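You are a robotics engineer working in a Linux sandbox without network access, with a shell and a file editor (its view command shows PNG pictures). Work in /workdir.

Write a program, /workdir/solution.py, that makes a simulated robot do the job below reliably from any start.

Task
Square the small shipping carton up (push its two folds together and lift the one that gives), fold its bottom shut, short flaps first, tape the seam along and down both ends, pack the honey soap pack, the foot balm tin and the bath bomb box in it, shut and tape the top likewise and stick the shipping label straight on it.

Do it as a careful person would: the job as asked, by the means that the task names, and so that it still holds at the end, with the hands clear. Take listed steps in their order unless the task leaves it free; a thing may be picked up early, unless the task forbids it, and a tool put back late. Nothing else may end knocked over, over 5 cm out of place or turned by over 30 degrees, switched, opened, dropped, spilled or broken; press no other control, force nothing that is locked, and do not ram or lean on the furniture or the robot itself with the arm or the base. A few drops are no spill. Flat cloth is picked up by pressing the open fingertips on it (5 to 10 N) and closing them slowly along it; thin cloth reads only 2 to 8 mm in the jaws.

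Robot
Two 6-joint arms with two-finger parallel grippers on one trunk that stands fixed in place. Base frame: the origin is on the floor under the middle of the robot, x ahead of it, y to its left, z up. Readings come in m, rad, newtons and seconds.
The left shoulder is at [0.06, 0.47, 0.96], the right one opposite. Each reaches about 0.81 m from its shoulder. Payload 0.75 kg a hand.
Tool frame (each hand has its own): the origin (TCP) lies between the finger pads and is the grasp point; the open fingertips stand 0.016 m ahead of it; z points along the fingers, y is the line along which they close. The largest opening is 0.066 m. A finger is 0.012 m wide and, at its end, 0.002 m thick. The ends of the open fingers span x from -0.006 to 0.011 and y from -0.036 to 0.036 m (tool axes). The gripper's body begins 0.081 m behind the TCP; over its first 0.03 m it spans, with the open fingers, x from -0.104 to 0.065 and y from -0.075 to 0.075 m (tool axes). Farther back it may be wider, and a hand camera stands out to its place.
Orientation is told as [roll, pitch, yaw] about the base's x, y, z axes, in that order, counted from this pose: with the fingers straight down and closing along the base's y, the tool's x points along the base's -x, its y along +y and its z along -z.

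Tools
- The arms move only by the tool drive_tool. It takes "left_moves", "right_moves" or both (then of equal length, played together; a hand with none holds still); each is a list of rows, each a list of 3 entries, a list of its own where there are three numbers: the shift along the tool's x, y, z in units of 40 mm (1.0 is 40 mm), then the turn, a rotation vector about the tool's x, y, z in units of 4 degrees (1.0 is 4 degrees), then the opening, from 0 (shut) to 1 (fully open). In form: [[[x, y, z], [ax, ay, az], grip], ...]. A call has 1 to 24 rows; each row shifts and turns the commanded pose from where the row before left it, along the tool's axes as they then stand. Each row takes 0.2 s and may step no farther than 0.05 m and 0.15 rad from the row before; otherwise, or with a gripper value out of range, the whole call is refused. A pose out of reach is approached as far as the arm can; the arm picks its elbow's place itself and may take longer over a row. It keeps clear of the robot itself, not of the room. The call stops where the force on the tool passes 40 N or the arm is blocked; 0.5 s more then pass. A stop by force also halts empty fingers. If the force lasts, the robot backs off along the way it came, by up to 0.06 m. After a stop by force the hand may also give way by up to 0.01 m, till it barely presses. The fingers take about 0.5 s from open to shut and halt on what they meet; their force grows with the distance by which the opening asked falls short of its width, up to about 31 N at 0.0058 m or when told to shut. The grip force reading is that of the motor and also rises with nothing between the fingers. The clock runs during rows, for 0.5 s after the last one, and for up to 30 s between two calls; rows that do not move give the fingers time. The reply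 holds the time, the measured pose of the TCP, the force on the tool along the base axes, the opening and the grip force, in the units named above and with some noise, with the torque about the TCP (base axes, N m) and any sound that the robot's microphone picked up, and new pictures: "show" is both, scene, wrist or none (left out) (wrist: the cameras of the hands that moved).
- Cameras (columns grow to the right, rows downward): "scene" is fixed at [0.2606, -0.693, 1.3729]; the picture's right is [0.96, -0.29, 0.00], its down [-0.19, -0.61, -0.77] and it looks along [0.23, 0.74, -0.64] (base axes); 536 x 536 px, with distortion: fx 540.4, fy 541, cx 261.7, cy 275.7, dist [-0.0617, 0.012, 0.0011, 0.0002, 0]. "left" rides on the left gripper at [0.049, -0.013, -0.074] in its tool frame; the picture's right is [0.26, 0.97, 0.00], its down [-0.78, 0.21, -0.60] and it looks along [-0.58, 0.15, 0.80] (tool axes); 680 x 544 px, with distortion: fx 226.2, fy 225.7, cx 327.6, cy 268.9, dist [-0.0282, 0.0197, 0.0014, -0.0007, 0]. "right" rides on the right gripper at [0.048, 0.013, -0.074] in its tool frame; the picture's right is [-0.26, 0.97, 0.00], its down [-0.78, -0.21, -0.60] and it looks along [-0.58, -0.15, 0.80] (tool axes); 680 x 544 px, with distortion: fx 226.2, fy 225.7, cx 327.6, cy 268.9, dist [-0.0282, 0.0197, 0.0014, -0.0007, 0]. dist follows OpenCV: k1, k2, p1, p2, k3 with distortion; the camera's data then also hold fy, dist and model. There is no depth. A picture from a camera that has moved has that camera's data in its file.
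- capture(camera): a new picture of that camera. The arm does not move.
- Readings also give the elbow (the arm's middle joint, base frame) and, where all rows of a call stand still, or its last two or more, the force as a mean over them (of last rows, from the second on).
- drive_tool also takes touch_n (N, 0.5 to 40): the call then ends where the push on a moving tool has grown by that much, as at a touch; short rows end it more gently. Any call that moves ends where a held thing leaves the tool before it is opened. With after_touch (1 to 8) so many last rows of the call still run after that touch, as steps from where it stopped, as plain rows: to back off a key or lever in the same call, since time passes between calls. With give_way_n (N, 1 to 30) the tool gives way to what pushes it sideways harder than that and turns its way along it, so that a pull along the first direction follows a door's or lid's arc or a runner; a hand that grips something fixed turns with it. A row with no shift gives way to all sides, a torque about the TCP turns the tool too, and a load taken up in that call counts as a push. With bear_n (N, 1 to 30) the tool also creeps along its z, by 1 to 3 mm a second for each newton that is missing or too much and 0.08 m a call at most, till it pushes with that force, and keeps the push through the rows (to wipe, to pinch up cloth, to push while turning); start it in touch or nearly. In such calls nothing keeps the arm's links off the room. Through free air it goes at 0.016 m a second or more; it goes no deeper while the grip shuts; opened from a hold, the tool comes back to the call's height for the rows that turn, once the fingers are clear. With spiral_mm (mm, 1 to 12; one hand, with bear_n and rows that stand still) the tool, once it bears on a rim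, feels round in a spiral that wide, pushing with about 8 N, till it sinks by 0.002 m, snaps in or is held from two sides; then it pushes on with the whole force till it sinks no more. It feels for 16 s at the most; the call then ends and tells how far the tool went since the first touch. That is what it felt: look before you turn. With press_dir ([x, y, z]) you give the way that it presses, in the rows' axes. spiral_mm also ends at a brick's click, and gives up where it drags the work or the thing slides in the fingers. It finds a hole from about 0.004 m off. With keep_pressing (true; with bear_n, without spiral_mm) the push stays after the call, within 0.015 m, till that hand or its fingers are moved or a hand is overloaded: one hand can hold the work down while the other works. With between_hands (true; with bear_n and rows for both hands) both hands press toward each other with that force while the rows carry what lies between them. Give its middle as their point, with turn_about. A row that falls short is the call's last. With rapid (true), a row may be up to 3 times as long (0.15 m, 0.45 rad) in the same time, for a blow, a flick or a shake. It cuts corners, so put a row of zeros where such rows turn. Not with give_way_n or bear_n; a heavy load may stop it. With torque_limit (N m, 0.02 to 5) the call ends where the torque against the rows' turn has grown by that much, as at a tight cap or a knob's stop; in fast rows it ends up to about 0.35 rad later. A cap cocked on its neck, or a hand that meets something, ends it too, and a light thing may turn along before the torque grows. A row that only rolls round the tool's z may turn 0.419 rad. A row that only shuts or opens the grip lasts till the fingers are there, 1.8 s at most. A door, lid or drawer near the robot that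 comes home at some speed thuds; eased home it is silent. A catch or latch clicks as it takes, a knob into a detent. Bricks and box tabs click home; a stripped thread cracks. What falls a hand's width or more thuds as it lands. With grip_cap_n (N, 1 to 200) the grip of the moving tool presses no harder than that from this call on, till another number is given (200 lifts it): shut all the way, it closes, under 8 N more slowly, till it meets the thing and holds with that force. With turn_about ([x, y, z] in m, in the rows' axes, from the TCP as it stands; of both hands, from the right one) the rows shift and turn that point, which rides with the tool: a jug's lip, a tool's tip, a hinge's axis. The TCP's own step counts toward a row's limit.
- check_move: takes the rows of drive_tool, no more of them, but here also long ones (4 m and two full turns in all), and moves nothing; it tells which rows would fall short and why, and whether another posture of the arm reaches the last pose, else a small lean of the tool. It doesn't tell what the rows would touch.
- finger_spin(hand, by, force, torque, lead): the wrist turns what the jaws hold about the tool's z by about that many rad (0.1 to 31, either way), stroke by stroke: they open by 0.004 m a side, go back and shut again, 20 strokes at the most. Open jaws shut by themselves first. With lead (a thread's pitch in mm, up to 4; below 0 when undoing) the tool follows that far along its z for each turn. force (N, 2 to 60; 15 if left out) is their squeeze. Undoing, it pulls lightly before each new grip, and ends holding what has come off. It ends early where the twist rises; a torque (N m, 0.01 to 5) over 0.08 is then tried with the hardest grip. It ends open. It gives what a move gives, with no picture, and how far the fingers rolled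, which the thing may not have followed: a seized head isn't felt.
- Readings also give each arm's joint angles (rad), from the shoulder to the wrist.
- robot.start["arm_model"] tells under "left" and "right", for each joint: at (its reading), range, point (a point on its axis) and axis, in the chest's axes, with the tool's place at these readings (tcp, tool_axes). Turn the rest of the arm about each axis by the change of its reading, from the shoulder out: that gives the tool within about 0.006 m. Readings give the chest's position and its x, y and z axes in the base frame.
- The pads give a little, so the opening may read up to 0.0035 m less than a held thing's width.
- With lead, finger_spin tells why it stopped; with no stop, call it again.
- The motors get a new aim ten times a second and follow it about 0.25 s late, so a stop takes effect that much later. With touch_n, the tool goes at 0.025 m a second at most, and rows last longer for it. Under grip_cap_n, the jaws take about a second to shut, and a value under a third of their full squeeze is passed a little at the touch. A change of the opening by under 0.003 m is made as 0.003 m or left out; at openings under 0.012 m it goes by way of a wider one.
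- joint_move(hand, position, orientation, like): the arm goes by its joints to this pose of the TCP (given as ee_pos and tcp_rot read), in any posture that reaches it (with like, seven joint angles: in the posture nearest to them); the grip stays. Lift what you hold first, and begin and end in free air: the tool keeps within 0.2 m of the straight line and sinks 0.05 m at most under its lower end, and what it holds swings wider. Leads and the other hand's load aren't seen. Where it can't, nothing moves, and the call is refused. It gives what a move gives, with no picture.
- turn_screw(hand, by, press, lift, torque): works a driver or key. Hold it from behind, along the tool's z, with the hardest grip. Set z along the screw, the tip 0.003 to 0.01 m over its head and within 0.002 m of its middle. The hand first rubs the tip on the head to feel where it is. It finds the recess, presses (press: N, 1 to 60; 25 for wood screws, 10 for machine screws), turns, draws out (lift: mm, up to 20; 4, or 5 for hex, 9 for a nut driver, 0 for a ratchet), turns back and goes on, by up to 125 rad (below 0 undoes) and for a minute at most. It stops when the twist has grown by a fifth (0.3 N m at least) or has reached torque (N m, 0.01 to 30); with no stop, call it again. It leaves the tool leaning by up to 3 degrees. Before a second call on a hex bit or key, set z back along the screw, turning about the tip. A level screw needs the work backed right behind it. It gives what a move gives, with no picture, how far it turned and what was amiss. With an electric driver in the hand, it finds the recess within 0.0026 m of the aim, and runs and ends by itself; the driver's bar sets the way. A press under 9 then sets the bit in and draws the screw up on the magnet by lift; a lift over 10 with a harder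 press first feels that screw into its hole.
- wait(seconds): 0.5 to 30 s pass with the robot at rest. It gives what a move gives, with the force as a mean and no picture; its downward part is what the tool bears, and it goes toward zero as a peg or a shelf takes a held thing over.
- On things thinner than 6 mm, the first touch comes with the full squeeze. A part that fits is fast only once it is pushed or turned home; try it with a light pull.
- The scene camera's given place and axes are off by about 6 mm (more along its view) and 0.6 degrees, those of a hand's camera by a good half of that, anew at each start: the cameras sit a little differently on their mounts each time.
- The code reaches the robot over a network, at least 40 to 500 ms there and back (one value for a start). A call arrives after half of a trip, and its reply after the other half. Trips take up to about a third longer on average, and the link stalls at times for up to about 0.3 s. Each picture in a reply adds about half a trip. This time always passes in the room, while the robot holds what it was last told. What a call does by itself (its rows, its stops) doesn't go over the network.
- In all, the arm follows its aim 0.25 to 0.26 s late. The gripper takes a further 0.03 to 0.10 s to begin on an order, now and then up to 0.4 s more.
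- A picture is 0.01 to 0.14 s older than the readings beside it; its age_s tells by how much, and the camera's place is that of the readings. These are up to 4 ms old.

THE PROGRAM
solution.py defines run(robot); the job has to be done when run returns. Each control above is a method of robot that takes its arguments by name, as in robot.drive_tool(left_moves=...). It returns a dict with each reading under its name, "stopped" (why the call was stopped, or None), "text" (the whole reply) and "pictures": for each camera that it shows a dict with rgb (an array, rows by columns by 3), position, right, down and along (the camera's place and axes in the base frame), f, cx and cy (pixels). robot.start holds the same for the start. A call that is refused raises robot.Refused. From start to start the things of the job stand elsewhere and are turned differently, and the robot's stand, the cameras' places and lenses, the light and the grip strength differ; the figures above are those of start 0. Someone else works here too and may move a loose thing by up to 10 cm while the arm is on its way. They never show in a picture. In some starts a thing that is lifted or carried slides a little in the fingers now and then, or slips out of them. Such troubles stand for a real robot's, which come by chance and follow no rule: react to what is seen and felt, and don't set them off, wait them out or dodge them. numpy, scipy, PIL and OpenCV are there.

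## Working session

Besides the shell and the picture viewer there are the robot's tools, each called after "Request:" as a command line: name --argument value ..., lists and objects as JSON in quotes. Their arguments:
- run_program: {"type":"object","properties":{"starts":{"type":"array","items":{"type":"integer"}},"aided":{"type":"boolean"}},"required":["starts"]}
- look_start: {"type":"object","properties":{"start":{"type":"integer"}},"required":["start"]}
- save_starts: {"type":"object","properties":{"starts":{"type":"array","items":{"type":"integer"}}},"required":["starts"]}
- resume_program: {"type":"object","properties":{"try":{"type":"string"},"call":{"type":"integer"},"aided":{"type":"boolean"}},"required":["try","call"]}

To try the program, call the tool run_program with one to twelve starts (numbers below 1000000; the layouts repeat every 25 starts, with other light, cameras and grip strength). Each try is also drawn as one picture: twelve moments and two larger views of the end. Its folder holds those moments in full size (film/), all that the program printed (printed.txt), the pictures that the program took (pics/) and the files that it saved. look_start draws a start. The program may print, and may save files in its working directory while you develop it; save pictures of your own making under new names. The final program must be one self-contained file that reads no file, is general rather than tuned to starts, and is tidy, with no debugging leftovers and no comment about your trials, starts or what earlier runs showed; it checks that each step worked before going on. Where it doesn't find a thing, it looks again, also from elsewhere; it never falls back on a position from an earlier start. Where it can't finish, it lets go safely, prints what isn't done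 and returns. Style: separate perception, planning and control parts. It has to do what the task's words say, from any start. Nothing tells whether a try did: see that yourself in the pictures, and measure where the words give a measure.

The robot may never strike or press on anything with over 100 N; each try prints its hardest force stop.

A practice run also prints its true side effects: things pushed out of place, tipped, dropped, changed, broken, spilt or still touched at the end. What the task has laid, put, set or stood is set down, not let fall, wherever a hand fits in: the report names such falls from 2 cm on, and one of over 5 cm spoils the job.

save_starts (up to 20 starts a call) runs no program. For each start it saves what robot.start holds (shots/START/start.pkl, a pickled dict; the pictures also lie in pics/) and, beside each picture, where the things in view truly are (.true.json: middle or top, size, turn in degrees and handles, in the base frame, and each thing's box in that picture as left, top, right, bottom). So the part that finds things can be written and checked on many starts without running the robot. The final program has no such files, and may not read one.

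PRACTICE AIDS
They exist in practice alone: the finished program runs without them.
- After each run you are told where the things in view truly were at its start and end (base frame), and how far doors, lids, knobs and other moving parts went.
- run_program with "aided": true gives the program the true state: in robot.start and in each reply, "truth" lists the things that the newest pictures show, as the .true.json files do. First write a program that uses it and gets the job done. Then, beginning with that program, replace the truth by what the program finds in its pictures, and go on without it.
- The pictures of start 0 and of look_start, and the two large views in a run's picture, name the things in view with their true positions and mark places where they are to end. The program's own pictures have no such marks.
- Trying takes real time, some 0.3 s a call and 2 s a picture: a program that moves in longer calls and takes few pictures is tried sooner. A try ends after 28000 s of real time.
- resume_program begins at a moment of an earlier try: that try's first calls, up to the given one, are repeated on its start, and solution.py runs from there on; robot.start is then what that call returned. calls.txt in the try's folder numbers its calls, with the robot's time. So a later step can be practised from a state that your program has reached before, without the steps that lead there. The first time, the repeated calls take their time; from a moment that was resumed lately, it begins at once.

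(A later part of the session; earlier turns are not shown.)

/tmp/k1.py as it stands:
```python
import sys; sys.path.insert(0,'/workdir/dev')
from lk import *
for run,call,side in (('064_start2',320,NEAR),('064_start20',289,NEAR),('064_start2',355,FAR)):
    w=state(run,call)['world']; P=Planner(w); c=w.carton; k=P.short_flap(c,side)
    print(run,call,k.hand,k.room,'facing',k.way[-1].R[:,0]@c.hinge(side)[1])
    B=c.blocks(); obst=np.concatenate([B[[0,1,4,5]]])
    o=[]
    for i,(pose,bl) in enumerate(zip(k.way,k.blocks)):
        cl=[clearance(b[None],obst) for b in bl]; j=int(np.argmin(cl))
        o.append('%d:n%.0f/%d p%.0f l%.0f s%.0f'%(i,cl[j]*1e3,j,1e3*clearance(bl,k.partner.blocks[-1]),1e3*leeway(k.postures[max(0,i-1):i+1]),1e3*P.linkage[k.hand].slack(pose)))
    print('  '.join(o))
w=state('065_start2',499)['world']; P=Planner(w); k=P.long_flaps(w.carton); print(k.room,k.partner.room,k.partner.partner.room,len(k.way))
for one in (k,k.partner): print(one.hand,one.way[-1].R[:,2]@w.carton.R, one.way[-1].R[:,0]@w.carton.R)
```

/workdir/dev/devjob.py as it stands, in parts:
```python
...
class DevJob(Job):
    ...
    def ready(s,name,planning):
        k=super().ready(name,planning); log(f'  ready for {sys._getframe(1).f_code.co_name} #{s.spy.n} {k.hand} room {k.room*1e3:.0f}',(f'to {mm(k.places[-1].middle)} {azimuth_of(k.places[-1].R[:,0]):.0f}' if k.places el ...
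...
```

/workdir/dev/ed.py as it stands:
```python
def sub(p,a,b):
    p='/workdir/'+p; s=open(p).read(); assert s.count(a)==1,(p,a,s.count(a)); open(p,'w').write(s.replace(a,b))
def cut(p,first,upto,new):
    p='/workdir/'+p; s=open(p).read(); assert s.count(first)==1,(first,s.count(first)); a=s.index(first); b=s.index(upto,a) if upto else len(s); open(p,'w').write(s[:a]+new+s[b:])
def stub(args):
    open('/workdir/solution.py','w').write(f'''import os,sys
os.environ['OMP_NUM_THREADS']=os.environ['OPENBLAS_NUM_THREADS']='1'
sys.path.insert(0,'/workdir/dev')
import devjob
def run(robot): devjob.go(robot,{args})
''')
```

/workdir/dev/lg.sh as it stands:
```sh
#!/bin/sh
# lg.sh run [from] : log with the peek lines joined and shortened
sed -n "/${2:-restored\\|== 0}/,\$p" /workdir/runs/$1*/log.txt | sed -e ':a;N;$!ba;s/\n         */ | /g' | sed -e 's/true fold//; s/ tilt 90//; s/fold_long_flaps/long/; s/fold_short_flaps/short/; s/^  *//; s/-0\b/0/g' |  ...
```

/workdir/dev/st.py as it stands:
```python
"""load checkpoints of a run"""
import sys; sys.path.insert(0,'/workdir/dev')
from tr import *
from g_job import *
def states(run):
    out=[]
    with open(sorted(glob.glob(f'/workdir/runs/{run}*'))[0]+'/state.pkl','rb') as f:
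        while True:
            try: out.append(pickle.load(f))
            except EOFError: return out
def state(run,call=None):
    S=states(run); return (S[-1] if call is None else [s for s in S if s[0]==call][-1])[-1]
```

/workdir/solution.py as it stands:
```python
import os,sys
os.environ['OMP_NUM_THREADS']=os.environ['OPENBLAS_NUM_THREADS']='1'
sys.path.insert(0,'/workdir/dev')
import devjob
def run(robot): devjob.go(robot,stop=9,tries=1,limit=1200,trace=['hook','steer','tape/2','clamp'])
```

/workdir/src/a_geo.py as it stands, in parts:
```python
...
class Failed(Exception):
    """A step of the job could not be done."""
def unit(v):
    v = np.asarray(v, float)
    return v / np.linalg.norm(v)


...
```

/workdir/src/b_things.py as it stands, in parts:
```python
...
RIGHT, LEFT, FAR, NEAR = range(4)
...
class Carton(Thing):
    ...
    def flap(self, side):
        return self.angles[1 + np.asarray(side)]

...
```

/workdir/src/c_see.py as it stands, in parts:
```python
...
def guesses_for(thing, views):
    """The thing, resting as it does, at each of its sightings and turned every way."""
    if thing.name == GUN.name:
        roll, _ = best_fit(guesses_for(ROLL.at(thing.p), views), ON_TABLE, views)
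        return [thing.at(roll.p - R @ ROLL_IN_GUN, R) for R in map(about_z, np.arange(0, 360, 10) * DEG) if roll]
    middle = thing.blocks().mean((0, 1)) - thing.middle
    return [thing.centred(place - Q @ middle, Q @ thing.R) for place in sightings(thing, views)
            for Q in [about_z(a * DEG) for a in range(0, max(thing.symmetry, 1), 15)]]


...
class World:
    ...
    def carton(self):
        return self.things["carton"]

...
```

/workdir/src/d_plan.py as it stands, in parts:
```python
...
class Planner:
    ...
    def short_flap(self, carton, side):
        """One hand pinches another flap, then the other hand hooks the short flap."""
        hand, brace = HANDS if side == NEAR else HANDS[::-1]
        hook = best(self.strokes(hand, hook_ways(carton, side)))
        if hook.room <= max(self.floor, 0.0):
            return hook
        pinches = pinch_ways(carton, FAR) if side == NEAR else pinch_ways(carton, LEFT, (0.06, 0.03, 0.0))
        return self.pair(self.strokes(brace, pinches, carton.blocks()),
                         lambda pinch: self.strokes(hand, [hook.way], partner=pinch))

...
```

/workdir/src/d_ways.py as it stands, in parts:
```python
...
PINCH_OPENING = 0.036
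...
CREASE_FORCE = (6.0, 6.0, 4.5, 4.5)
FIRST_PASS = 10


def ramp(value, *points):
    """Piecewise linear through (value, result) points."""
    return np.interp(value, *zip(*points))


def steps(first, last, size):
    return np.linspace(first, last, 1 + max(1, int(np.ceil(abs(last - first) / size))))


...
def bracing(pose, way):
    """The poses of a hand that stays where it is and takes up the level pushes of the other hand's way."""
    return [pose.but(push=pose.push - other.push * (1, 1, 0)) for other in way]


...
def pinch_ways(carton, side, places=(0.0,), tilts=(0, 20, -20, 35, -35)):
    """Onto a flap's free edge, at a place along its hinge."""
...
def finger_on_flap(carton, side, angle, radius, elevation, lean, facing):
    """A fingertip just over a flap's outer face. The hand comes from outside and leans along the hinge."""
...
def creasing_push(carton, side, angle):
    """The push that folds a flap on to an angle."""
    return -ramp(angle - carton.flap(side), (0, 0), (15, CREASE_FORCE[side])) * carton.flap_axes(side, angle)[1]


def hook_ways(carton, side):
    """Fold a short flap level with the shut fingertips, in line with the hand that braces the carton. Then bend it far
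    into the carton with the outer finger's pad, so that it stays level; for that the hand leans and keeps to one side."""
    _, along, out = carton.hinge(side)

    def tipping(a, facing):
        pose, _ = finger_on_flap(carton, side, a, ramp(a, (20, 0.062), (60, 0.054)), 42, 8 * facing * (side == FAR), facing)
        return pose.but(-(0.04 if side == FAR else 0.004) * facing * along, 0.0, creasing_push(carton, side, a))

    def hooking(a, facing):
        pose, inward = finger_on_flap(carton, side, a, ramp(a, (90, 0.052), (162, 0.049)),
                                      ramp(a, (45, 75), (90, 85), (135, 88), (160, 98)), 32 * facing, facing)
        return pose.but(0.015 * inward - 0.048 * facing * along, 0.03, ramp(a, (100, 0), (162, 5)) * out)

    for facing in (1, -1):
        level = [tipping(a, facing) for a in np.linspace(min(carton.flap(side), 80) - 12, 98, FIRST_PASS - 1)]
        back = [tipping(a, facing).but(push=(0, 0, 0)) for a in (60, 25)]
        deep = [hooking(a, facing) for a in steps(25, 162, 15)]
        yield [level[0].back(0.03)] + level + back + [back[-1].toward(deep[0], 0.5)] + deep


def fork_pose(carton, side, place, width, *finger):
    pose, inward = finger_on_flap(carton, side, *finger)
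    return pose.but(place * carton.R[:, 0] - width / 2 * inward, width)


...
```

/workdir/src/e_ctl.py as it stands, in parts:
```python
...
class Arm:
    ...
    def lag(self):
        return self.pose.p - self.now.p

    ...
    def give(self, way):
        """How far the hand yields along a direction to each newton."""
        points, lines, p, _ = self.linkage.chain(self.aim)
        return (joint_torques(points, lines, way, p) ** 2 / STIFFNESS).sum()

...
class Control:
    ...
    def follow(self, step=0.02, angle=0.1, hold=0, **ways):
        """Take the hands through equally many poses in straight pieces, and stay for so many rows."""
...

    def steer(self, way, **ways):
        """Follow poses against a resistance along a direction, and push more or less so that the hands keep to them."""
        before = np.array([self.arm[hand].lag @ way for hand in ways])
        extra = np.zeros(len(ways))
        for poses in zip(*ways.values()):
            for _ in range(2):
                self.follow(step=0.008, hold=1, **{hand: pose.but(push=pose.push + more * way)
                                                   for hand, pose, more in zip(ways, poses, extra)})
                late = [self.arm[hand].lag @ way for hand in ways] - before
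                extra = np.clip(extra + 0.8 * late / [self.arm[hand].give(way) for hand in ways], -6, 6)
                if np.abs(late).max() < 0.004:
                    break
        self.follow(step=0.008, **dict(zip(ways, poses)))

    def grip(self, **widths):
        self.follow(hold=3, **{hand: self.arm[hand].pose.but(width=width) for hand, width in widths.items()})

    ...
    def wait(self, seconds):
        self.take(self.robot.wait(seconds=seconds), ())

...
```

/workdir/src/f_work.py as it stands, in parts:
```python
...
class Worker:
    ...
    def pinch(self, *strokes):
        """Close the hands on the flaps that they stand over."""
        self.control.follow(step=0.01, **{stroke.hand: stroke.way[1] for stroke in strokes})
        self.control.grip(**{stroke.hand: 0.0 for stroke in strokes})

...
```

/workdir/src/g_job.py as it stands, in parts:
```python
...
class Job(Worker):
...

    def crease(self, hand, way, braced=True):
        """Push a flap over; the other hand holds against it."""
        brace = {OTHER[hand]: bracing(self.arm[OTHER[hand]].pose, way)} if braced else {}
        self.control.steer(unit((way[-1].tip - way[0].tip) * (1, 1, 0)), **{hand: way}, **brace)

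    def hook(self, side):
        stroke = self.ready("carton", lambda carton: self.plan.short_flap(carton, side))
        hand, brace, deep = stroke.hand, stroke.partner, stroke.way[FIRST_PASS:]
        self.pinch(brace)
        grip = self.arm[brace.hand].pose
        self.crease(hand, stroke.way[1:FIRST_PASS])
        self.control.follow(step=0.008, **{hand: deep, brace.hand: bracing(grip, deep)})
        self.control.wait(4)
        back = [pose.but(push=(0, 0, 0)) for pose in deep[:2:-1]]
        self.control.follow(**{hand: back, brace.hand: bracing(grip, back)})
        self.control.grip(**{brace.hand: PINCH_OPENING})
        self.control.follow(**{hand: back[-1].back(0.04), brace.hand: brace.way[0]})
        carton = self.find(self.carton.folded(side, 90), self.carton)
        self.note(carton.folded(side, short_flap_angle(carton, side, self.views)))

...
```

View /workdir/runs/066_start2/film.png

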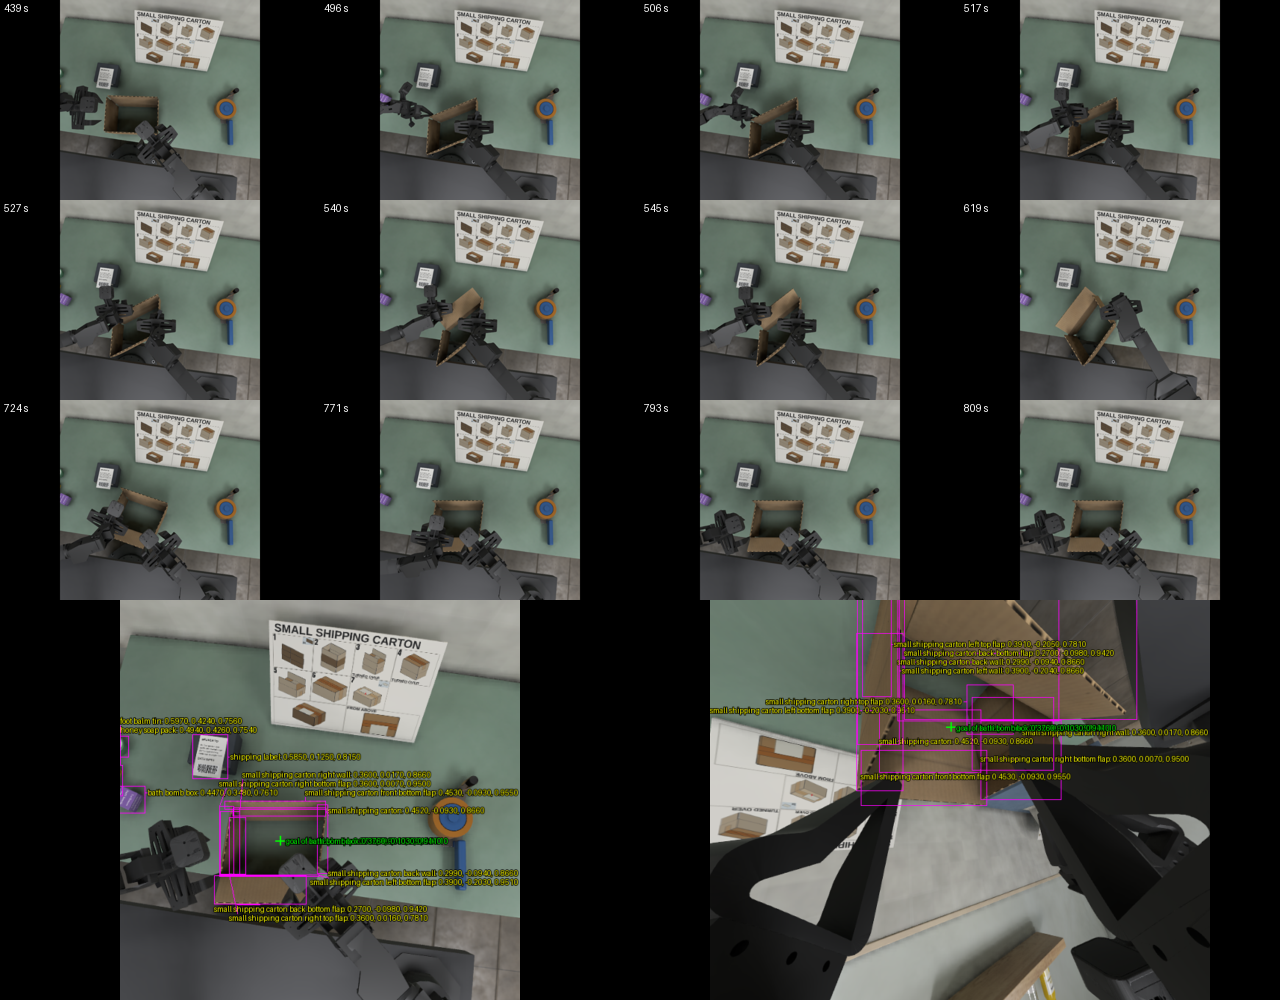

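```bash
cd /workdir && export OMP_NUM_THREADS=1 && cat > /tmp/e1.py <<'EOF'
from ed import *
cut('src/d_ways.py','def hook_ways(carton, side):','def fork_pose','''def hook_way(carton, side):
    """Bend a short flap far into the carton, so that it stays level. The outer finger's pad does not slide on the card
    and so keeps the carton square. The hand leans to the right, for which its tips keep to the left."""
    facing, way = 1 if side == NEAR else -1, []
    for a in steps(min(carton.flap(side), 80) - 12, 162, 15):
        pose, inward = finger_on_flap(carton, side, a, ramp(a, (30, 0.062), (90, 0.052), (162, 0.049)),
                                      ramp(a, (0, 70), (45, 75), (90, 85), (135, 88), (160, 98)), 32 * facing, facing)
        way.append(pose.but(0.015 * inward + 0.048 * carton.across, 0.03, creasing_push(carton, side, a)))
    return [way[0].back(0.03)] + way


''')
sub('src/d_ways.py','FIRST_PASS = 10\n','')
sub('src/d_plan.py','hook_ways(carton, side))','[hook_way(carton, side)])')
sub('src/d_plan.py','pinch_ways(carton, FAR) if side == NEAR','pinch_ways(carton, FAR, (0.04, 0.025)) if side == NEAR')
cut('src/e_ctl.py','    def steer(self, way, **ways):','    def grip(','''    def steer(self, way, **ways):
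        """Follow poses against a resistance along a direction, and push more or less so that the hands keep to them."""
        before = np.array([self.arm[hand].lag @ way for hand in ways])
        extra = np.zeros(len(ways))
        for poses in zip(*ways.values()):
            for _ in range(2):
                self.follow(step=0.008, hold=1, **{hand: pose.but(push=pose.push + more * way)
                                                   for hand, pose, more in zip(ways, poses, extra)})
                late = [self.arm[hand].lag @ way for hand in ways] - before
                extra = np.clip(extra + 0.8 * late / [self.arm[hand].give(way) for hand in ways], -5, 5)
                if np.abs(late).max() < 0.004:
                    break
            if any(abs(self.arm[hand].lag[2]) > 0.018 for hand in ways):
                raise Failed("a hand has met something on its way")

''')
cut('src/g_job.py','    def crease(self','        self.control.grip(**{brace.hand: PINCH_OPENING})','''    def crease(self, hand, way, braced=True):
        """Push a flap over; the other hand holds against it."""
        brace = {OTHER[hand]: bracing(self.arm[OTHER[hand]].pose, way)} if braced else {}
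        self.control.steer(unit((way[3].tip - way[0].tip) * (1, 1, 0)), **{hand: way}, **brace)
        self.control.follow(step=0.008, **{one: poses[-1] for one, poses in {hand: way, **brace}.items()})

    def hook(self, side):
        stroke = self.ready("carton", lambda carton: self.plan.short_flap(carton, side))
        hand, brace = stroke.hand, stroke.partner
        self.pinch(brace)
        grip = self.arm[brace.hand].pose
        self.crease(hand, stroke.way[1:])
        self.control.wait(4)
        back = [pose.but(push=(0, 0, 0)) for pose in stroke.way[-2::-1]]
        self.control.follow(**{hand: back, brace.hand: bracing(grip, back)})
''')
sub('src/g_job.py',"self.control.follow(**{hand: back[-1].back(0.04), brace.hand: brace.way[0]})","self.control.follow(**{brace.hand: brace.way[0]})")
sub('src/c_see.py',"for a in range(0, max(thing.symmetry, 1), 15)]]","for a in range(-thing.symmetry // 2, thing.symmetry // 2 or 1, 15)]]")
stub("stop=9,tries=1,limit=900,trace=['steer','tape/2','clamp']")
EOF
PYTHONPATH=dev python3 /tmp/e1.py && python3 /tmp/k1.py && python3 dev/dry.py 2 20
```

```text
064_start2 320 left 0.003612058166448574 facing 0.8471517953586897
0:n34/11 p50 l45 s115  1:n18/11 p50 l43 s111  2:n17/11 p50 l42 s97  3:n17/11 p50 l42 s80  4:n17/11 p41 l42 s65  5:n17/11 p27 l43 s54  6:n13/1 p15 l42 s42  7:n13/1 p9 l42 s33  8:n13/1 p15 l39 s27  9:n13/1 p26 l37 s28  10:n13/1 p38 l37 s32  11:n9/4 p49 l37 s38  12:n4/2 p50 l34 s33  13:n-5/2 p50 l31 s30
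064_start20 289 left 0.003909073586990397 facing 0.8475842773838067
0:n33/11 p50 l45 s139  1:n15/11 p50 l43 s141  2:n15/11 p50 l42 s125  3:n15/11 p50 l42 s107  4:n15/11 p43 l42 s91  5:n15/11 p30 l43 s79  6:n11/1 p20 l42 s66  7:n12/1 p14 l43 s56  8:n12/1 p12 l43 s49  9:n13/1 p24 l44 s51  10:n13/1 p35 l44 s55  11:n8/4 p45 l44 s61  12:n2/2 p50 l43 s56  13:n-6/2 p49 l43 s53
064_start2 355 right 0.012 facing -0.8466436195817435
0:n34/8 p50 l45 s202  1:n18/8 p50 l43 s198  2:n18/11 p50 l43 s189  3:n18/11 p50 l43 s178  4:n18/11 p50 l43 s170  5:n19/11 p50 l43 s165  6:n16/1 p50 l43 s158  7:n14/1 p38 l43 s154  8:n13/1 p34 l43 s152  9:n13/1 p28 l44 s154  10:n12/1 p34 l44 s159  11:n12/1 p37 l44 s164  12:n5/2 p45 l43 s162  13:n-3/2 p50 l43 s160
0.012 0.012 0.012 12
left [ 0.341 -0.602 -0.722] [-0.94  -0.219 -0.262]
right [-0.343  0.606 -0.718] [ 0.939  0.221 -0.262]
2 OK cpu 19 sim 1232 S(42,-2,-45) P(38,2,-60) | ho(49,42) ba(59,42) fo(49,32) | drag(39,-23,-100) | lug(42,-2,-45) | | lug(43,-3,-34) | | clamp(43,-3,-104) | lug(39,2,-42) two(39,2,-42) ho(35,3) fo(39,-2) lug(38,2,-60) ba(42,1) | | lug(41,-1,-32) | | clamp(41,-6,-30) | |
20 OK cpu 21 sim 1248 S(47,-2,-66) P(45,7,-60) | ho(49,40) ba(59,40) fo(39,40) | drag(48,-21,-87) | lug(47,-6,-27) | lug(47,-2,-66) | lug(48,-7,-41) | | clamp(48,-7,-111) | lug(46,-8,-26) two(46,-8,-26) lug(45,7,-60) ho(48,6) fo(40,8) ba(46,12) | | lug(46,-1,-34) | | | |
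```

```bash
cd /workdir && PYTHONPATH=dev python3 -c "
from ed import *
stub(\"stop=9,tries=1,limit=1500,trace=['steer','tape/2','clamp'] if robot.start['time'] else []\")"
```

```text
(no output)
```

Request:
resume_program --try "064_start2" --call 304 --aided true

```text
start 2: the program ran to its end; ended at 983 s after 409 calls; force stops 0; side effects: none; picture: runs/067_start2/film.png
truly, at the start (base frame, m): small shipping carton middle [0.445, -0.145, 0.742], turned -90.0 degrees; honey soap pack middle [0.461, 0.181, 0.754], turned 15.0 degrees; small shipping carton inside top [0.4, -0.145, 0.818], turned -90.0 degrees; foot balm tin middle [0.426, 0.086, 0.756], turned -16.0 degrees; bath bomb box middle [0.329, 0.103, 0.761], turned 121.0 degrees; shipping label middle [0.585, 0.125, 0.815], turned -90.0 degrees; small shipping carton left bottom flap middle [0.36, -0.11, 0.748], turned to 0.0 degrees (shut 90.0, open 0.0); small shipping carton front bottom flap middle [0.356, -0.145, 0.742], turned to 0.0 degrees (shut 90.0, open 0.0); small shipping carton back bottom flap middle [0.356, -0.295, 0.751], turned to 0.0 degrees (shut 90.0, open 0.0); small shipping carton left wall middle [0.445, -0.11, 0.748], turned to 2.0 degrees (shut 90.0, open 0.0); small shipping carton back wall middle [0.445, -0.295, 0.751], turned to 178.0 degrees (shut 90.0, open 0.0); label feeder middle [0.611, 0.125, 0.777], turned -90.0 degrees; small shipping carton left top flap middle [0.53, -0.11, 0.748], turned to 0.0 degrees (shut 90.0, open 0.0); small shipping carton front top flap middle [0.534, -0.145, 0.742], turned to 0.0 degrees (shut 90.0, open 0.0); small shipping carton back top flap middle [0.534, -0.295, 0.751], turned to 0.0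 degrees (shut 90.0, open 0.0)
truly, at the end (base frame, m): small shipping carton middle [0.383, -0.147, 0.866], turned -33.0 degrees; honey soap pack middle [0.494, 0.426, 0.754], turned -5.0 degrees; small shipping carton inside top [0.425, -0.082, 0.911], turned -33.0 degrees; foot balm tin middle [0.597, 0.424, 0.756], turned -20.0 degrees; bath bomb box middle [0.447, 0.348, 0.761], turned 164.0 degrees; shipping label middle [0.585, 0.125, 0.815], turned -90.0 degrees; small shipping carton front bottom flap middle [0.4, -0.121, 0.94], turned to 53.4 degrees (shut 90.0, open 0.0); blue tape gun middle [0.478, -0.553, 0.769], turned 5.0 degrees; small shipping carton right bottom flap middle [0.491, -0.123, 0.908], turned to 97.4 degrees (shut 90.0, open 0.0); small shipping carton right wall middle [0.522, -0.144, 0.866], turned to 87.4 degrees (shut 90.0, open 0.0); small shipping carton front top flap middle [0.383, -0.147, 0.778], turned to 0.6 degrees (shut 90.0, open 0.0); small shipping carton left bottom flap middle [0.364, -0.046, 0.91], turned to 95.5 degrees (shut 90.0, open 0.0); small shipping carton back bottom flap middle [0.455, -0.047, 0.94], turned to 53.1 degrees (shut 90.0, open 0.0)
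truly, parts that move: small shipping carton left bottom flap turns from 90 (shut) to 0 (open) degrees: 0 at the start, 0 to 159.1 on the way, 95.5 at the end; small shipping carton front bottom flap turns from 90 (shut) to 0 (open) degrees: 0 at the start, 0 to 90.5 on the way, 53.4 at the end; small shipping carton back bottom flap turns from 90 (shut) to 0 (open) degrees: 0 at the start, 0 to 90.5 on the way, 53.1 at the end; small shipping carton left wall turns from 90 (shut) to 0 (open) degrees: 2 at the start, 2 to 92.4 on the way, 87.4 at the end; small shipping carton back wall turns from 90 (shut) to 0 (open) degrees: 178 at the start, 87.6 to 178 on the way, 92.6 at the end; small shipping carton left top flap turns from 90 (shut) to 0 (open) degrees: 0 at the start, 0 to 0 on the way, 0 at the end; small shipping carton front top flap turns from 90 (shut) to 0 (open) degrees: 0 at the start, -1.5 to 6.2 on the way, 0.6 at the end; small shipping carton back top flap turns from 90 (shut) to 0 (open) degrees: 0 at the start, -0.3 to 1 on the way, 1 at the end
gave up at tape the seam of the bottom
```

```bash
cd /workdir && sh dev/lg.sh 067_start2 "" 200 | head -130
```

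```text
restored /workdir/runs/066_start2/state.pkl 304 4
== 4 fold the short flaps of the bottom #304 t440 cpu0
confirm #313 t450 carton [393 -77 865] az-84.3 [91 0 1 6 1] err[0 0 -1]~1  90.4 [1 0 2 0] [1 0 ? 0] yaw -84.0 agree 0.78 0s
ready for bring #314 left room 12 to [370 -85 865] -88
lug:211 #315 L[358 29 975] lag[-1 1 -3] a0.5 w35.8 F[3 -5 1]
lug:211 #316 L[357 30 975] lag[0 1 -3] a0.4 w2.2 F[3 -4 0]
lug:212 #317 L[343 25 976] lag[-1 0 -3] a0.5 w2.2 F[3 -3 -1]
lug:214 #318 L[343 25 976] lag[-1 0 -3] a0.5 w36.2 F[0 0 0]
lug:215 #319 L[342 26 1012] lag[-1 -1 0] a0.2 w36.2 F[-3 4 -1]
locate #327 t468 carton [386 -84 865] az-79.6 [83 0 2 2 1] err[1 -1 -1]~0  82.7 [1 0 1 1] [1 ? 0 0] yaw -80.0 agree 0.79 0s
confirm #340 t484 carton [386 -84 865] az-79.8 [83 0 2 2 1] err[0 -1 -1]~0  82.7 [1 0 1 1] [? 0 0 0] yaw -80.0 agree 0.71 0s
ready for short #345 right room 12 to [386 -84 865] -80
lug:211 #346 R[406 -192 972] lag[0 0 0] a0.2 w35.8 F[1 1 2] L[365 25 973] lag[1 1 -1] a0.3 w35.8 F[1 0 0]
lug:211 #347 R[405 -192 972] lag[0 0 0] a0.2 w2.6 F[0 0 4] L[365 26 971] lag[2 0 1] a0.3 w2.2 F[-1 1 0]
lug:212 #348 R[407 -193 972] lag[-1 1 1] a0.3 w2.6 F[2 2 0] L[365 26 971] lag[2 0 1] a0.4 w2.2 F[-1 4 -1]
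lug:214 #349 R[406 -193 972] lag[0 2 0] a0.2 w36.5 F[1 2 1] L[365 26 971] lag[2 1 1] a0.4 w36.2 F[-1 1 0]
lug:215 #350 R[407 -192 1012] lag[-1 2 1] a0.3 w36.5 F[1 0 -2] L[365 26 1012] lag[1 0 0] a0.2 w36.2 F[-3 4 -1]
locate #360 t512 carton [385 -83 865] az-79.7 [91 1 1 1 0] err[0 -1 -1]~1  90.6 [1 0 1 0] [1 ? 0 0] yaw -79.0 agree 0.80 0s
confirm #373 t528 carton [387 -84 865] az-79.8 [91 1 1 1 0] err[1 -2 -1]~1  90.6 [1 0 1 0] [? 0 0 0] yaw -79.0 agree 0.75 0s
ready for hook #377 left room 12 
hook:95 #378 R[432 -187 973] lag[-1 0 -1] a0.1 w35.8 F[4 3 1]
hook:95 #379 R[432 -188 972] lag[-1 1 0] a0.3 w2.6 F[1 2 0]
steer [0 0 0] [0 0 0] #380 L[404 41 990] lag[1 -1 0] a0.4 w30.1 F[-2 2 0] R[432 -188 973] lag[-1 1 -1] a0.3 w2.6 F[0 2 0] | [1 -1 -2]~1  90.1 [1 0 1 0] [? 0 0 0] yaw -79.0
steer [0 -2 0] [0 1 0] #382 L[405 25 991] lag[2 1 1] a0.5 w30.1 F[-2 4 -1] R[432 -188 973] lag[-1 1 -1] a0.3 w2.6 F[2 0 0] | [1 0 -2]~1  90.0 [1 0 1 2] [? 0 0 0] yaw -79.0
steer [1 -5 -1] [-1 4 0] #384 L[409 10 989] lag[2 0 0] a0.3 w30.7 F[-3 8 1] R[432 -189 973] lag[-1 2 -1] a0.4 w2.6 F[4 -2 0] | [-1 1 -2]~1  89.8 [1 0 3 15] [? 0 0 0] yaw -79.0
steer [1 -6 -2] [-1 4 0] #386 L[412 -5 983] lag[2 0 0] a0.3 w30.4 F[-3 7 3] R[431 -189 972] lag[0 2 0] a0.4 w2.6 F[1 -3 -1] | [0 2 -2]~1  89.8 [1 0 3 31] [? 0 0 0] yaw -80.0
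steer [1 -5 -3] [-1 4 0] #388 L[414 -18 971] lag[2 2 1] a0.3 w30.4 F[-2 6 4] R[431 -189 974] lag[0 2 -2] a0.3 w2.6 F[1 -4 0] | [0 2 -2]~1  89.9 [1 0 3 48] [? 0 0 0] yaw -80.0
steer [1 -4 -4] [-1 3 0] #390 L[415 -27 960] lag[2 2 -1] a0.6 w30.1 F[-1 4 3] R[431 -189 974] lag[0 1 -2] a0.3 w2.6 F[2 -1 0] | [1 1 -2]~1  90.1 [1 0 2 63] [? 0 0 0] yaw -80.0
steer [0 -2 -4] [0 2 0] #392 L[415 -31 945] lag[3 2 0] a0.5 w29.8 F[-1 5 3] R[430 -187 974] lag[1 0 -2] a0.5 w2.6 F[3 1 0] | [2 -1 -2]~1  90.6 [1 0 2 80] [? 0 0 0] yaw -79.0
steer [0 -1 -4] [0 1 0] #394 L[415 -32 929] lag[3 2 1] a0.5 w29.8 F[-2 4 2] R[430 -187 975] lag[1 0 -3] a0.5 w2.6 F[1 1 0] | [2 -1 -2]~1  90.5 [1 0 1 95] [? 0 0 0] yaw -79.0
steer [0 1 -4] [0 -1 0] #396 L[415 -31 916] lag[3 1 1] a0.6 w29.8 F[0 0 5] R[430 -187 975] lag[1 0 -3] a0.5 w2.6 F[2 3 -2] | [2 -1 -2]~1  90.4 [1 0 1 109] [1 0 ? 0] yaw -79.0
steer [0 2 -4] [0 -2 0] #398 L[415 -26 902] lag[2 1 2] a0.2 w29.8 F[1 -4 4] R[431 -188 974] lag[0 1 -2] a0.5 w2.6 F[2 2 -1] | [1 -1 -2]~1  90.1 [1 0 1 124] [1 0 ? 0] yaw -79.0
steer [-1 3 -3] [1 -3 0] #400 L[413 -20 893] lag[2 2 1] a0.6 w29.8 F[1 -6 2] R[431 -188 974] lag[0 1 -2] a0.5 w2.6 F[-1 2 -2] | [1 0 -2]~1  90.2 [1 0 0 136] [1 0 ? 0] yaw -79.0
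steer [-1 4 -2] [1 -3 0] #402 L[414 -10 884] lag[0 0 0] a0.3 w29.8 F[-2 2 3] R[431 -189 975] lag[0 2 -3] a0.5 w2.6 F[-2 2 -3] | [0 0 -3]~1  90.8 [1 0 0 152] [1 0 ? 0] yaw -80.0
steer [-1 4 -1] [1 -4 0] #404 L[412 -3 879] lag[1 3 -2] a0.8 w29.1 F[0 -1 1] R[431 -188 976] lag[0 1 -4] a0.7 w2.6 F[-2 4 0] | [1 -3 -3]~2  90.1 [1 0 -1 159] [1 0 ? 0] yaw -80.0
crease:90 #406 L[412 -3 879] lag[0 3 -2] a0.7 w29.1 F[-1 -1 1] R[431 -188 976] lag[0 1 -4] a0.7 w2.6 F[0 4 -1]
hook:100 #408 L[387 45 1014] lag[0 1 -1] a0.8 w30.1 F[2 -2 0] R[431 -189 978] lag[0 1 -6] a0.5 w2.6 F[-2 0 0]
hook:101 #409 R[431 -189 978] lag[0 2 -6] a0.5 w36.5 F[-1 -1 -1]
hook:102 #410 R[431 -188 1012] lag[0 2 0] a0.1 w36.5 F[-2 -1 0]
locate #419 t583 carton [385 -87 865] az-79.0 [88 0 1 0 90] err[0 -1 -1]~1  88.7 [1 0 0 96] [1 ? 0 0] yaw -79.0 agree 0.85 0s
flap seen at 94.0
confirm #433 t598 carton [385 -85 865] az-78.8 [88 0 1 0 94] err[0 0 -1]~1  88.7 [1 0 0 96] [1 0 0 0] yaw -79.0 agree 0.91 0s
ready for hook #435 right room 12 
hook:95 #436 L[446 -14 974] lag[2 1 1] a0.3 w35.8 F[1 -1 1]
hook:95 #437 L[446 -14 973] lag[2 1 2] a0.3 w2.6 F[1 0 5]
steer [0 0 0] [0 0 0] #438 R[449 -195 990] lag[-2 1 0] a0.3 w30.1 F[-1 -1 -1] L[446 -14 972] lag[2 1 3] a0.4 w2.6 F[0 0 4] | [2 0 -1]~1  88.4 [1 1 0 96] [1 0 0 ?] yaw -78.0
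steer [0 1 0] [0 -1 0] #440 R[445 -180 991] lag[0 1 1] a0.5 w30.1 F[-2 -2 0] L[448 -14 972] lag[1 0 3] a0.3 w2.6 F[2 1 4] | [1 -1 -2]~1  87.4 [1 1 3 96] [1 0 0 ?] yaw -78.0
steer [-1 4 -1] [1 -5 0] #442 R[443 -166 988] lag[-1 2 1] a0.3 w30.7 F[-2 -6 2] L[448 -14 972] lag[1 0 3] a0.3 w2.6 F[-1 3 3] | [1 -1 -1]~1  87.4 [1 1 18 96] [1 0 0 ?] yaw -78.0
steer [-1 4 -2] [1 -5 0] #444 R[441 -150 982] lag[-1 2 1] a0.3 w30.7 F[-1 -6 1] L[447 -14 972] lag[2 1 3] a0.3 w2.6 F[0 4 4] | [1 -1 -1]~1  87.4 [1 1 33 96] [1 0 0 ?] yaw -78.0
steer [-1 4 -3] [1 -4 0] #446 R[438 -138 971] lag[-1 1 1] a0.3 w30.4 F[1 -5 2] L[446 -14 972] lag[2 1 3] a0.3 w2.6 F[-1 4 3] | [2 -1 -1]~1  87.4 [1 1 50 96] [1 0 0 ?] yaw -79.0
steer [-1 3 -4] [1 -3 0] #448 R[436 -129 959] lag[0 0 0] a0.3 w30.4 F[0 -3 3] L[446 -14 972] lag[2 1 3] a0.4 w2.6 F[-2 4 2] | [2 -1 -1]~1  87.5 [1 1 64 96] [1 0 0 ?] yaw -79.0
steer [0 2 -4] [0 -2 0] #450 R[435 -123 943] lag[1 -2 1] a0.4 w30.1 F[0 -2 3] L[446 -15 973] lag[2 1 2] a0.4 w2.6 F[-1 3 3] | [2 -1 -1]~0  87.5 [1 1 80 96] [1 0 0 ?] yaw -79.0
steer [0 0 -4] [0 -1 0] #452 R[434 -121 928] lag[1 -2 2] a0.4 w29.8 F[0 -1 3] L[446 -15 973] lag[2 1 2] a0.4 w2.6 F[-1 0 2] | [2 0 -1]~1  87.6 [1 1 95 96] [1 0 0 ?] yaw -79.0
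steer [0 -2 -4] [0 0 0] #454 R[434 -123 915] lag[1 -1 2] a0.4 w29.4 F[0 2 4] L[446 -15 973] lag[2 1 2] a0.5 w2.6 F[0 -1 1] | [2 0 -1]~1  87.5 [1 1 110 96] [1 0 0 ?] yaw -79.0
steer [1 -4 -4] [0 1 0] #456 R[435 -130 901] lag[1 1 4] a0.6 w29.4 F[0 2 2] L[446 -15 973] lag[3 1 2] a0.6 w2.6 F[-2 -1 1] | [3 0 -1]~1  87.6 [1 1 126 96] [1 0 0 ?] yaw -79.0
steer [1 -5 -3] [0 2 0] #458 R[438 -140 890] lag[-1 4 4] a0.8 w29.4 F[-1 2 3] L[447 -14 972] lag[2 0 3] a0.6 w2.6 F[1 -2 2] | [2 0 -1]~1  87.5 [1 1 142 96] [1 0 0 ?] yaw -79.0
steer [1 -5 -2] [0 3 0] #460 R[440 -147 882] lag[-2 3 2] a0.6 w29.4 F[-2 2 2] L[447 -14 972] lag[2 1 3] a0.6 w2.6 F[1 -3 3] | [2 -1 -1]~1  87.5 [1 1 154 96] [1 0 0 ?] yaw -78.0
steer [1 -5 -1] [-1 3 0] #462 R[442 -155 878] lag[-2 1 0] a0.8 w29.4 F[-3 1 3] L[447 -15 973] lag[2 1 2] a0.6 w2.6 F[1 -3 2] | [0 5 -1]~6  92.0 [1 1 162 96] [1 0 0 ?] yaw -78.0
crease:90 #464 R[442 -154 878] lag[-2 0 -1] a0.7 w29.8 F[-2 2 2] L[447 -14 973] lag[1 1 2] a0.6 w2.6 F[-2 -2 2]
hook:100 #466 R[434 -205 1012] lag[-1 -1 2] a0.2 w30.1 F[2 1 0] L[447 -14 973] lag[1 1 2] a0.5 w2.6 F[1 1 3]
hook:101 #467 L[447 -13 970] lag[2 -1 5] a1.0 w36.5 F[-2 1 -1]
hook:102 #468 L[447 -12 1015] lag[0 -2 0] a0.5 w36.5 F[-1 1 -1]
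locate #477 t650 carton [384 -87 865] az-78.9 [89 0 2 90 94] err[0 -1 -1]~1  88.7 [1 1 98 96] [1 0 0 0] yaw -78.0 agree 0.85 0s
flap seen at 102.0
== 5 fold the long flaps of the bottom #477 t650 cpu8
confirm #487 t663 carton [384 -86 865] az-78.4 [89 0 2 102 94] err[0 0 -1]~1  88.7 [1 1 98 96] [1 0 0 0] yaw -78.0 agree 0.86 0s
ready for bring #490 right room 12 to [435 -90 865] -41
lug:211 #491 R[310 -100 976] lag[-1 1 -1] a0.2 w35.8 F[0 -1 1]
lug:211 #492 R[309 -100 974] lag[0 1 2] a0.2 w2.2 F[0 -1 4]
lug:212 #493 R[384 -147 974] lag[0 1 2] a0.3 w2.2 F[1 0 3]
lug:214 #494 R[383 -148 973] lag[1 1 2] a0.3 w36.2 F[0 0 0]
lug:215 #495 R[384 -148 1016] lag[0 2 -1] a0.4 w36.2 F[0 0 -2]
locate #504 t686 carton [438 -90 864] az-41.3 [88 -1 1 102 94] err[-1 0 -2]~1  87.4 [0 1 98 96] [1 1 ? 0] yaw -41.0 agree 0.92 0s
confirm #515 t700 carton [438 -89 864] az-41.0 [88 -1 1 102 94] err[0 1 -2]~1  87.4 [0 1 98 96] [1 1 0 ?] yaw -41.0 agree 0.95 0s
ready for long #520 left room 12 
long:114 #521 L[489 -34 978] lag[0 0 -3] a0.0 w35.8 F[4 -5 0]
long:114 #522 L[489 -34 978] lag[1 0 -3] a0.3 w2.6 F[3 -4 0]
steer [0 0 0] [0 0 0] #523 R[364 -182 968] lag[-2 1 -2] a0.8 w40.0 F[0 0 1] L[489 -34 977] lag[1 0 -3] a0.2 w2.6 F[4 -4 0] | [0 0 -3]~1  87.4 [0 1 98 96] [1 1 0 ?] yaw -41.0
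steer [-1 -1 0] [0 0 0] #525 R[368 -177 966] lag[-1 2 1] a0.6 w48.6 F[-2 0 0] L[489 -34 978] lag[1 0 -3] a0.3 w2.6 F[3 -3 0] | [0 0 -3]~1  87.4 [0 1 98 96] [1 1 0 ?] yaw -41.0
steer [4 4 0] [-2 -3 0] #527 R[375 -169 968] lag[-1 1 -1] a0.4 w57.3 F[-4 -4 1] L[489 -32 977] lag[1 -2 -3] a0.3 w2.6 F[2 4 -1] | [-1 -2 -3]~1  87.4 [10 2 98 96] [1 1 0 ?] yaw -41.0
steer [6 7 -2] [-4 -4 0] #529 R[381 -162 966] lag[-2 1 -1] a0.4 w65.0 F[-6 -6 2] L[489 -31 976] lag[1 -3 -2] a0.8 w2.6 F[2 7 -1] | [-2 -4 -3]~1  87.4 [20 3 98 96] [1 1 0 ?] yaw -41.0
steer [5 6 -3] [-4 -4 0] #531 R[387 -153 959] lag[-3 -1 -4] a0.8 w65.6 F[-5 -4 4] L[489 -31 977] lag[1 -3 -3] a0.6 w2.6 F[4 2 0] | [-2 -4 -3]~1  87.4 [33 3 98 96] [1 1 0 ?] yaw -41.0
steer [2 2 -4] [-3 -4 0] #533 R[391 -149 950] lag[-3 -1 -5] a1.0 w65.9 F[-2 -2 5] L[486 -34 977] lag[4 0 -3] a0.5 w2.6 F[2 4 0] | [2 -1 -3]~2  87.4 [47 2 98 96] [4 1 0 ?] yaw -41.0 tilt 89
steer [-1 -1 -5] [-3 -3 0] #535 R[393 -146 939] lag[-2 0 -3] a0.8 w65.9 F[-2 -3 8] L[482 -37 979] lag[7 3 -4] a0.7 w2.6 F[2 3 0] | [4 2 -3]~1  87.5 [60 2 98 96] [6 1 0 ?] yaw -41.0 tilt 89
steer [-1 -1 -5] [-2 -2 0] #537 R[393 -146 939] lag[-2 0 -3] a0.8 w65.9 F[-3 -2 7] L[482 -37 979] lag[7 3 -4] a0.7 w2.6 F[1 1 0] | [4 2 -3]~1  87.5 [60 1 98 96] [6 1 0 ?] yaw -41.0 tilt 89
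steer [-2 -2 -6] [-1 -1 0] #539 R[397 -143 930] lag[-2 0 -3] a0.7 w65.9 F[-2 -2 8] L[486 -34 979] lag[4 0 -4] a0.4 w2.6 F[-2 3 -3] | [1 -2 -3]~2  87.4 [69 1 98 96] [3 1 0 ?] yaw -41.0 tilt 89
steer [-2 -3 -6] [0 0 0] #541 R[399 -140 922] lag[-2 0 -4] a0.6 w65.9 F[-1 -2 9] L[489 -32 979] lag[1 -2 -5] a0.3 w2.6 F[1 0 -1] | [-1 -3 -3]~2  87.4 [78 1 98 96] [0 1 0 ?] yaw -41.0 tilt 89
steer [-3 -4 -6] [1 1 0] #543 R[398 -141 910] lag[-1 1 -2] a0.3 w65.9 F[0 2 8] L[489 -33 979] lag[1 -1 -5] a0.2 w2.6 F[2 -4 -1] | [-1 -3 -3]~1  87.4 [90 0 98 96] [1 1 0 ?] yaw -41.0 tilt 89
steer [-3 -3 -6] [1 1 0] #545 R[400 -139 910] lag[-1 1 -2] a0.3 w65.9 F[-2 -1 9] L[492 -30 978] lag[-2 -4 -4] a0.5 w2.6 F[2 -3 -2] | [-3 -5 -3]~1  87.4 [90 1 98 96] [-1 1 0 ?] yaw -41.0 tilt 89
steer [-2 -2 -6] [0 0 0] #547 R[401 -138 910] lag[-2 1 -2] a0.4 w65.9 F[-1 -1 7] L[492 -29 977] lag[-2 -5 -3] a0.6 w2.6 F[0 1 -2] | [-3 -6 -3]~1  87.4 [90 1 98 96] [-1 1 0 ?] yaw -41.0 tilt 89
crease:90 #549 R[401 -138 910] lag[-1 0 -2] a0.5 w65.9 F[-2 -1 7] L[492 -29 977] lag[-2 -5 -3] a0.7 w2.6 F[0 0 -3]
press [0 0 1] #551 R[401 -137 910] lag[-2 0 -1] a0.5 w65.9 F[0 -2 13]
long:118 #552 L[492 -29 978] lag[-2 -5 -4] a0.6 w36.5 F[-1 1 -1]
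long:119 #553 L[489 -33 1014] lag[0 -1 0] a0.1 w36.5 F[-3 5 -2]
steer [0 0 0] [0 0 -14] #560 L[511 5 965] lag[-1 -1 -1] a0.2 w41.3 F[0 0 1] R[401 -138 909] lag[-2 0 0] a0.4 w65.9 F[1 -2 12] | [-3 -6 -2]~1  87.6 [90 1 98 96] [0 1 0 ?] yaw -41.0
steer [0 0 0] [0 0 -14] #562 L[507 0 964] lag[-4 -4 1] a0.5 w50.9 F[3 -1 -1] R[401 -138 909] lag[-2 0 0] a0.4 w65.9 F[-1 -2 12] | [-3 -6 -2]~1  87.6 [90 2 98 96] [0 1 0 ?] yaw -41.0
steer [0 0 0] [0 0 -14] #564 L[508 -1 966] lag[-4 -4 -1] a0.7 w50.9 F[4 -2 -1] R[401 -138 909] lag[-2 0 0] a0.4 w65.9 F[-1 -2 11] | [-3 -6 -2]~1  87.6 [90 2 98 96] [0 1 0 ?] yaw -41.0
steer [-4 -4 -1] [3 3 -14] #566 L[500 -9 965] lag[-3 -2 -1] a0.5 w60.2 F[4 5 -2] R[401 -137 909] lag[-1 0 0] a0.4 w65.9 F[-4 -5 12] | [-3 -6 -2]~1  87.5 [90 15 98 96] [0 1 0 ?] yaw -41.0
steer [-5 -5 -3] [4 4 -14] #568 L[491 -19 961] lag[0 0 -2] a0.5 w65.6 F[6 3 1] R[401 -137 909] lag[-1 0 0] a0.4 w65.9 F[-4 -5 10] | [-3 -6 -2]~1  87.6 [90 29 98 96] [0 1 0 ?] yaw -41.0
steer [-4 -5 -4] [3 4 -14] #570 L[482 -30 950] lag[4 5 -2] a0.6 w65.9 F[3 2 5] R[401 -138 909] lag[-2 0 0] a0.4 w65.9 F[-3 -4 12] | [-3 -6 -2]~1  87.6 [90 46 98 96] [0 1 0 ?] yaw -41.0
steer [-3 -4 -4] [3 4 -14] #572 L[481 -30 949] lag[4 5 -1] a0.7 w65.9 F[4 1 4] R[401 -137 909] lag[-2 0 0] a0.5 w65.9 F[-2 -3 12] | [-3 -6 -2]~1  87.7 [90 48 98 96] [0 1 0 ?] yaw -41.0
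steer [-2 -2 -5] [2 3 -14] #574 L[479 -34 944] lag[3 5 -8] a0.9 w65.9 F[1 2 8] R[401 -137 909] lag[-2 0 0] a0.3 w65.9 F[-1 -3 11] | [-3 -6 -2]~1  87.7 [90 53 98 96] [0 1 0 ?] yaw -41.0
steer [-1 -1 -5] [2 2 -14] #576 L[479 -34 943] lag[3 5 -6] a0.9 w65.9 F[2 0 7] R[401 -137 909] lag[-2 0 1] a0.4 w65.9 F[-1 -1 12] | [-3 -6 -2]~1  87.7 [90 54 98 96] [0 1 0 ?] yaw -41.0
steer [0 0 -5] [1 1 -14] #578 L[479 -33 933] lag[-1 0 -6] a0.8 w65.9 F[1 0 7] R[401 -138 909] lag[-2 0 0] a0.4 w65.9 F[0 0 11] | [-3 -6 -2]~1  87.7 [90 62 98 96] [0 1 0 ?] yaw -41.0
steer [1 1 -6] [0 0 -14] #580 L[480 -33 922] lag[-5 -3 -5] a0.8 w65.9 F[-1 1 8] R[402 -137 910] lag[-2 0 -1] a0.5 w65.9 F[0 -1 11] | [-3 -6 -2]~1  87.7 [90 73 98 96] [0 1 0 ?] yaw -41.0
steer [2 2 -6] [-1 -2 -14] #582 L[481 -34 909] lag[-6 -4 -2] a0.8 w65.9 F[0 -2 7] R[401 -138 909] lag[-2 0 0] a0.5 w65.9 F[3 1 11] | [-3 -6 -2]~1  87.7 [90 88 98 96] [0 1 0 ?] yaw -41.0
steer [1 1 -6] [-2 -2 -14] #584 L[480 -34 907] lag[-5 -3 -1] a0.7 w65.9 F[2 -1 6] R[401 -137 910] lag[-2 0 0] a0.4 w65.9 F[1 0 12] | [-3 -6 -2]~1  87.7 [90 90 98 96] [0 1 0 ?] yaw -41.0
steer [1 1 -6] [-2 -2 -14] #586 L[480 -34 906] lag[-7 -6 0] a0.8 w65.9 F[1 0 7] R[401 -137 910] lag[-2 0 0] a0.4 w65.9 F[2 0 12] | [-3 -6 -2]~1  87.7 [90 90 98 96] [0 1 0 ?] yaw -41.0
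steer [0 0 -6] [-2 -3 -14] #588 L[480 -34 907] lag[-7 -5 0] a0.9 w65.9 F[0 4 9] R[401 -138 909] lag[-2 0 0] a0.5 w65.9 F[0 -1 12] | [-3 -6 -2]~1  87.6 [90 90 98 96] [0 1 0 ?] yaw -41.0
crease:90 #590 L[480 -34 906] lag[-7 -5 0] a1.0 w65.9 F[0 4 9] R[401 -138 909] lag[-1 0 0] a0.3 w65.9 F[-1 -1 12]
press [0 0 0] #591 L[479 -35 906] lag[-6 -5 0] a1.3 w65.9 F[-1 1 11]
long:126 #593 R[387 -191 965] lag[1 0 1] a0.5 w65.6 F[2 1 -1] L[466 22 958] lag[-1 1 -1] a0.3 w65.9 F[3 -2 0]
locate #603 t796 carton [431 -82 864] az-40.2 [92 51 54 102 94] err[0 -1 -2]~1  92.1 [53 53 98 96] [1 0 0 ?] yaw -40.0 agree 0.92 0s
== 6 tape the seam of the bottom #603 t796 cpu13
confirm #609 t803 None  0s
expected tape gun [479 -554 769] 5 err[1 -1 0] yaw 5.0 tilt 0
locate #615 t810 None  0s
expected tape gun [479 -554 769] 5 err[1 -1 0] yaw 5.0 tilt 0
locate #622 t820 tape gun [479 -555 769] 5 agree 0.66 0s
confirm #629 t827 None  0s
expected tape gun [479 -555 769] 5 err[1 -2 0] yaw 5.0 tilt 0
locate #635 t834 None  1s
expected tape gun [479 -555 769] 5 err[1 -2 0] yaw 5.0 tilt 0
locate #642 t844 None  1s
expected tape gun [479 -555 769] 5
locate #650 t860 None  1s
expected tape gun [479 -555 769] 5
locate #658 t874 None  1s
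expected tape gun [479 -555 769] 5
locate #668 t893 None  1s
```

```bash
cd /workdir && cat dev/lk.py && sed -n 1,60p dev/tr.py | cut -c1-220 && sh dev/lg.sh 067_start2 "== 6" 150 | tail -8
```

```text
"""looks of a run: load(run) -> list of dict(name,call,args,views(),truth,result)"""
import sys; sys.path.insert(0,'/workdir/dev')
from st import *
from PIL import Image
import os,re
def load(run):
    d=sorted(glob.glob(f'/workdir/runs/{run}*'))[0]+'/'; out=[]
    with open(d+'looks.pkl','rb') as f:
        while True:
            try: name,n,args,vs,errors,T,r=pickle.load(f)
            except EOFError: break
            out.append(dict(name=name,call=n,args=args,vs=vs,errors=errors,truth=T,result=r,dir=d))
    order=sorted({v[2] for o in out for v in o['vs']})
    files=sorted(glob.glob(d+'pics/*.png'),key=lambda p:int(os.path.basename(p).split('_')[0]))
    caps=[int(l.split()[0]) for l in open(d+'calls.txt') if l.split()[-1]=='capture']
    files=files[-len(caps):] if len(files)>=len(caps) else files
    m=dict(zip(caps[-len(files):],files))
    for o in out: o['files']=[m.get(v[2]) for v in o['vs']]
    return out
def views(o):
    rig=Rig(); rig.errors=o['errors']; V=[]
    for (cam,q,call,hue),f in zip(o['vs'],o['files']):
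        assert cam in f,(cam,f)
        j=json.load(open(f[:-4]+'.json')); j=j.get('camera',j) if isinstance(j.get('camera'),dict) else j
        j['rgb']=np.array(Image.open(f).convert('RGB')); v=rig.place(View(cam,j,q,hue)); v.rgb=j['rgb']; V.append(v)
    return V
def at(L,call): return [o for o in L if o['call']==call][-1]
"""truth helpers for the new src"""
import sys,pickle,json,glob,time; sys.path.insert(0,'/workdir/src'); sys.path.insert(0,'/workdir/dev')
import numpy as np
np.set_printoptions(precision=3,suppress=True,linewidth=200)
def truth(lst): return {t['name'].replace('small shipping carton','C'):t for t in lst or []}
def overlay(view,things,rgb=None,k=1):
    import cv2
    from c_see import Outline
    im=np.clip(np.exp(view.logs)-4,0,255).astype(np.uint8) if rgb is None else rgb.copy()
    im=cv2.resize(im,None,fx=k,fy=k)
    for t in things:
        for u in Outline(view,t.blocks(),0.004).pixels: cv2.circle(im,tuple(np.round((u+0.5)*k-0.5).astype(int).tolist()),0 if k<1.5 else 1,(255,0,0),-1)
    return im
def sheet(ims,cols,w=450,path='/tmp/a.png'):
    import cv2
    from PIL import Image
    ims=[cv2.resize(i,(w,int(i.shape[0]*w/i.shape[1])),interpolation=cv2.INTER_AREA) for i in ims]; h=max(i.shape[0] for i in ims)
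    W=np.zeros((h*((len(ims)+cols-1)//cols),w*cols,3),np.uint8)
    for n,i in enumerate(ims): W[h*(n//cols):h*(n//cols)+i.shape[0],w*(n%cols):w*(n%cols+1)]=i
    Image.fromarray(W).save(path)
locate #691 t940 None  1s
expected tape gun [479 -555 769] 5 err[1 -2 0] yaw 5.0 tilt 0
locate #703 t966 None  1s
expected tape gun [479 -555 769] 5
locate #712 t980 None  2s
expected tape gun [479 -555 769] 5 err[1 -2 0] yaw 5.0 tilt 0
!! FAILED the tape gun is not to be found find:106 < find:104 < ready:140 < ready:102 < fetch_gun:131 < tape:176 #713
== end #713 t983 cpu28
```

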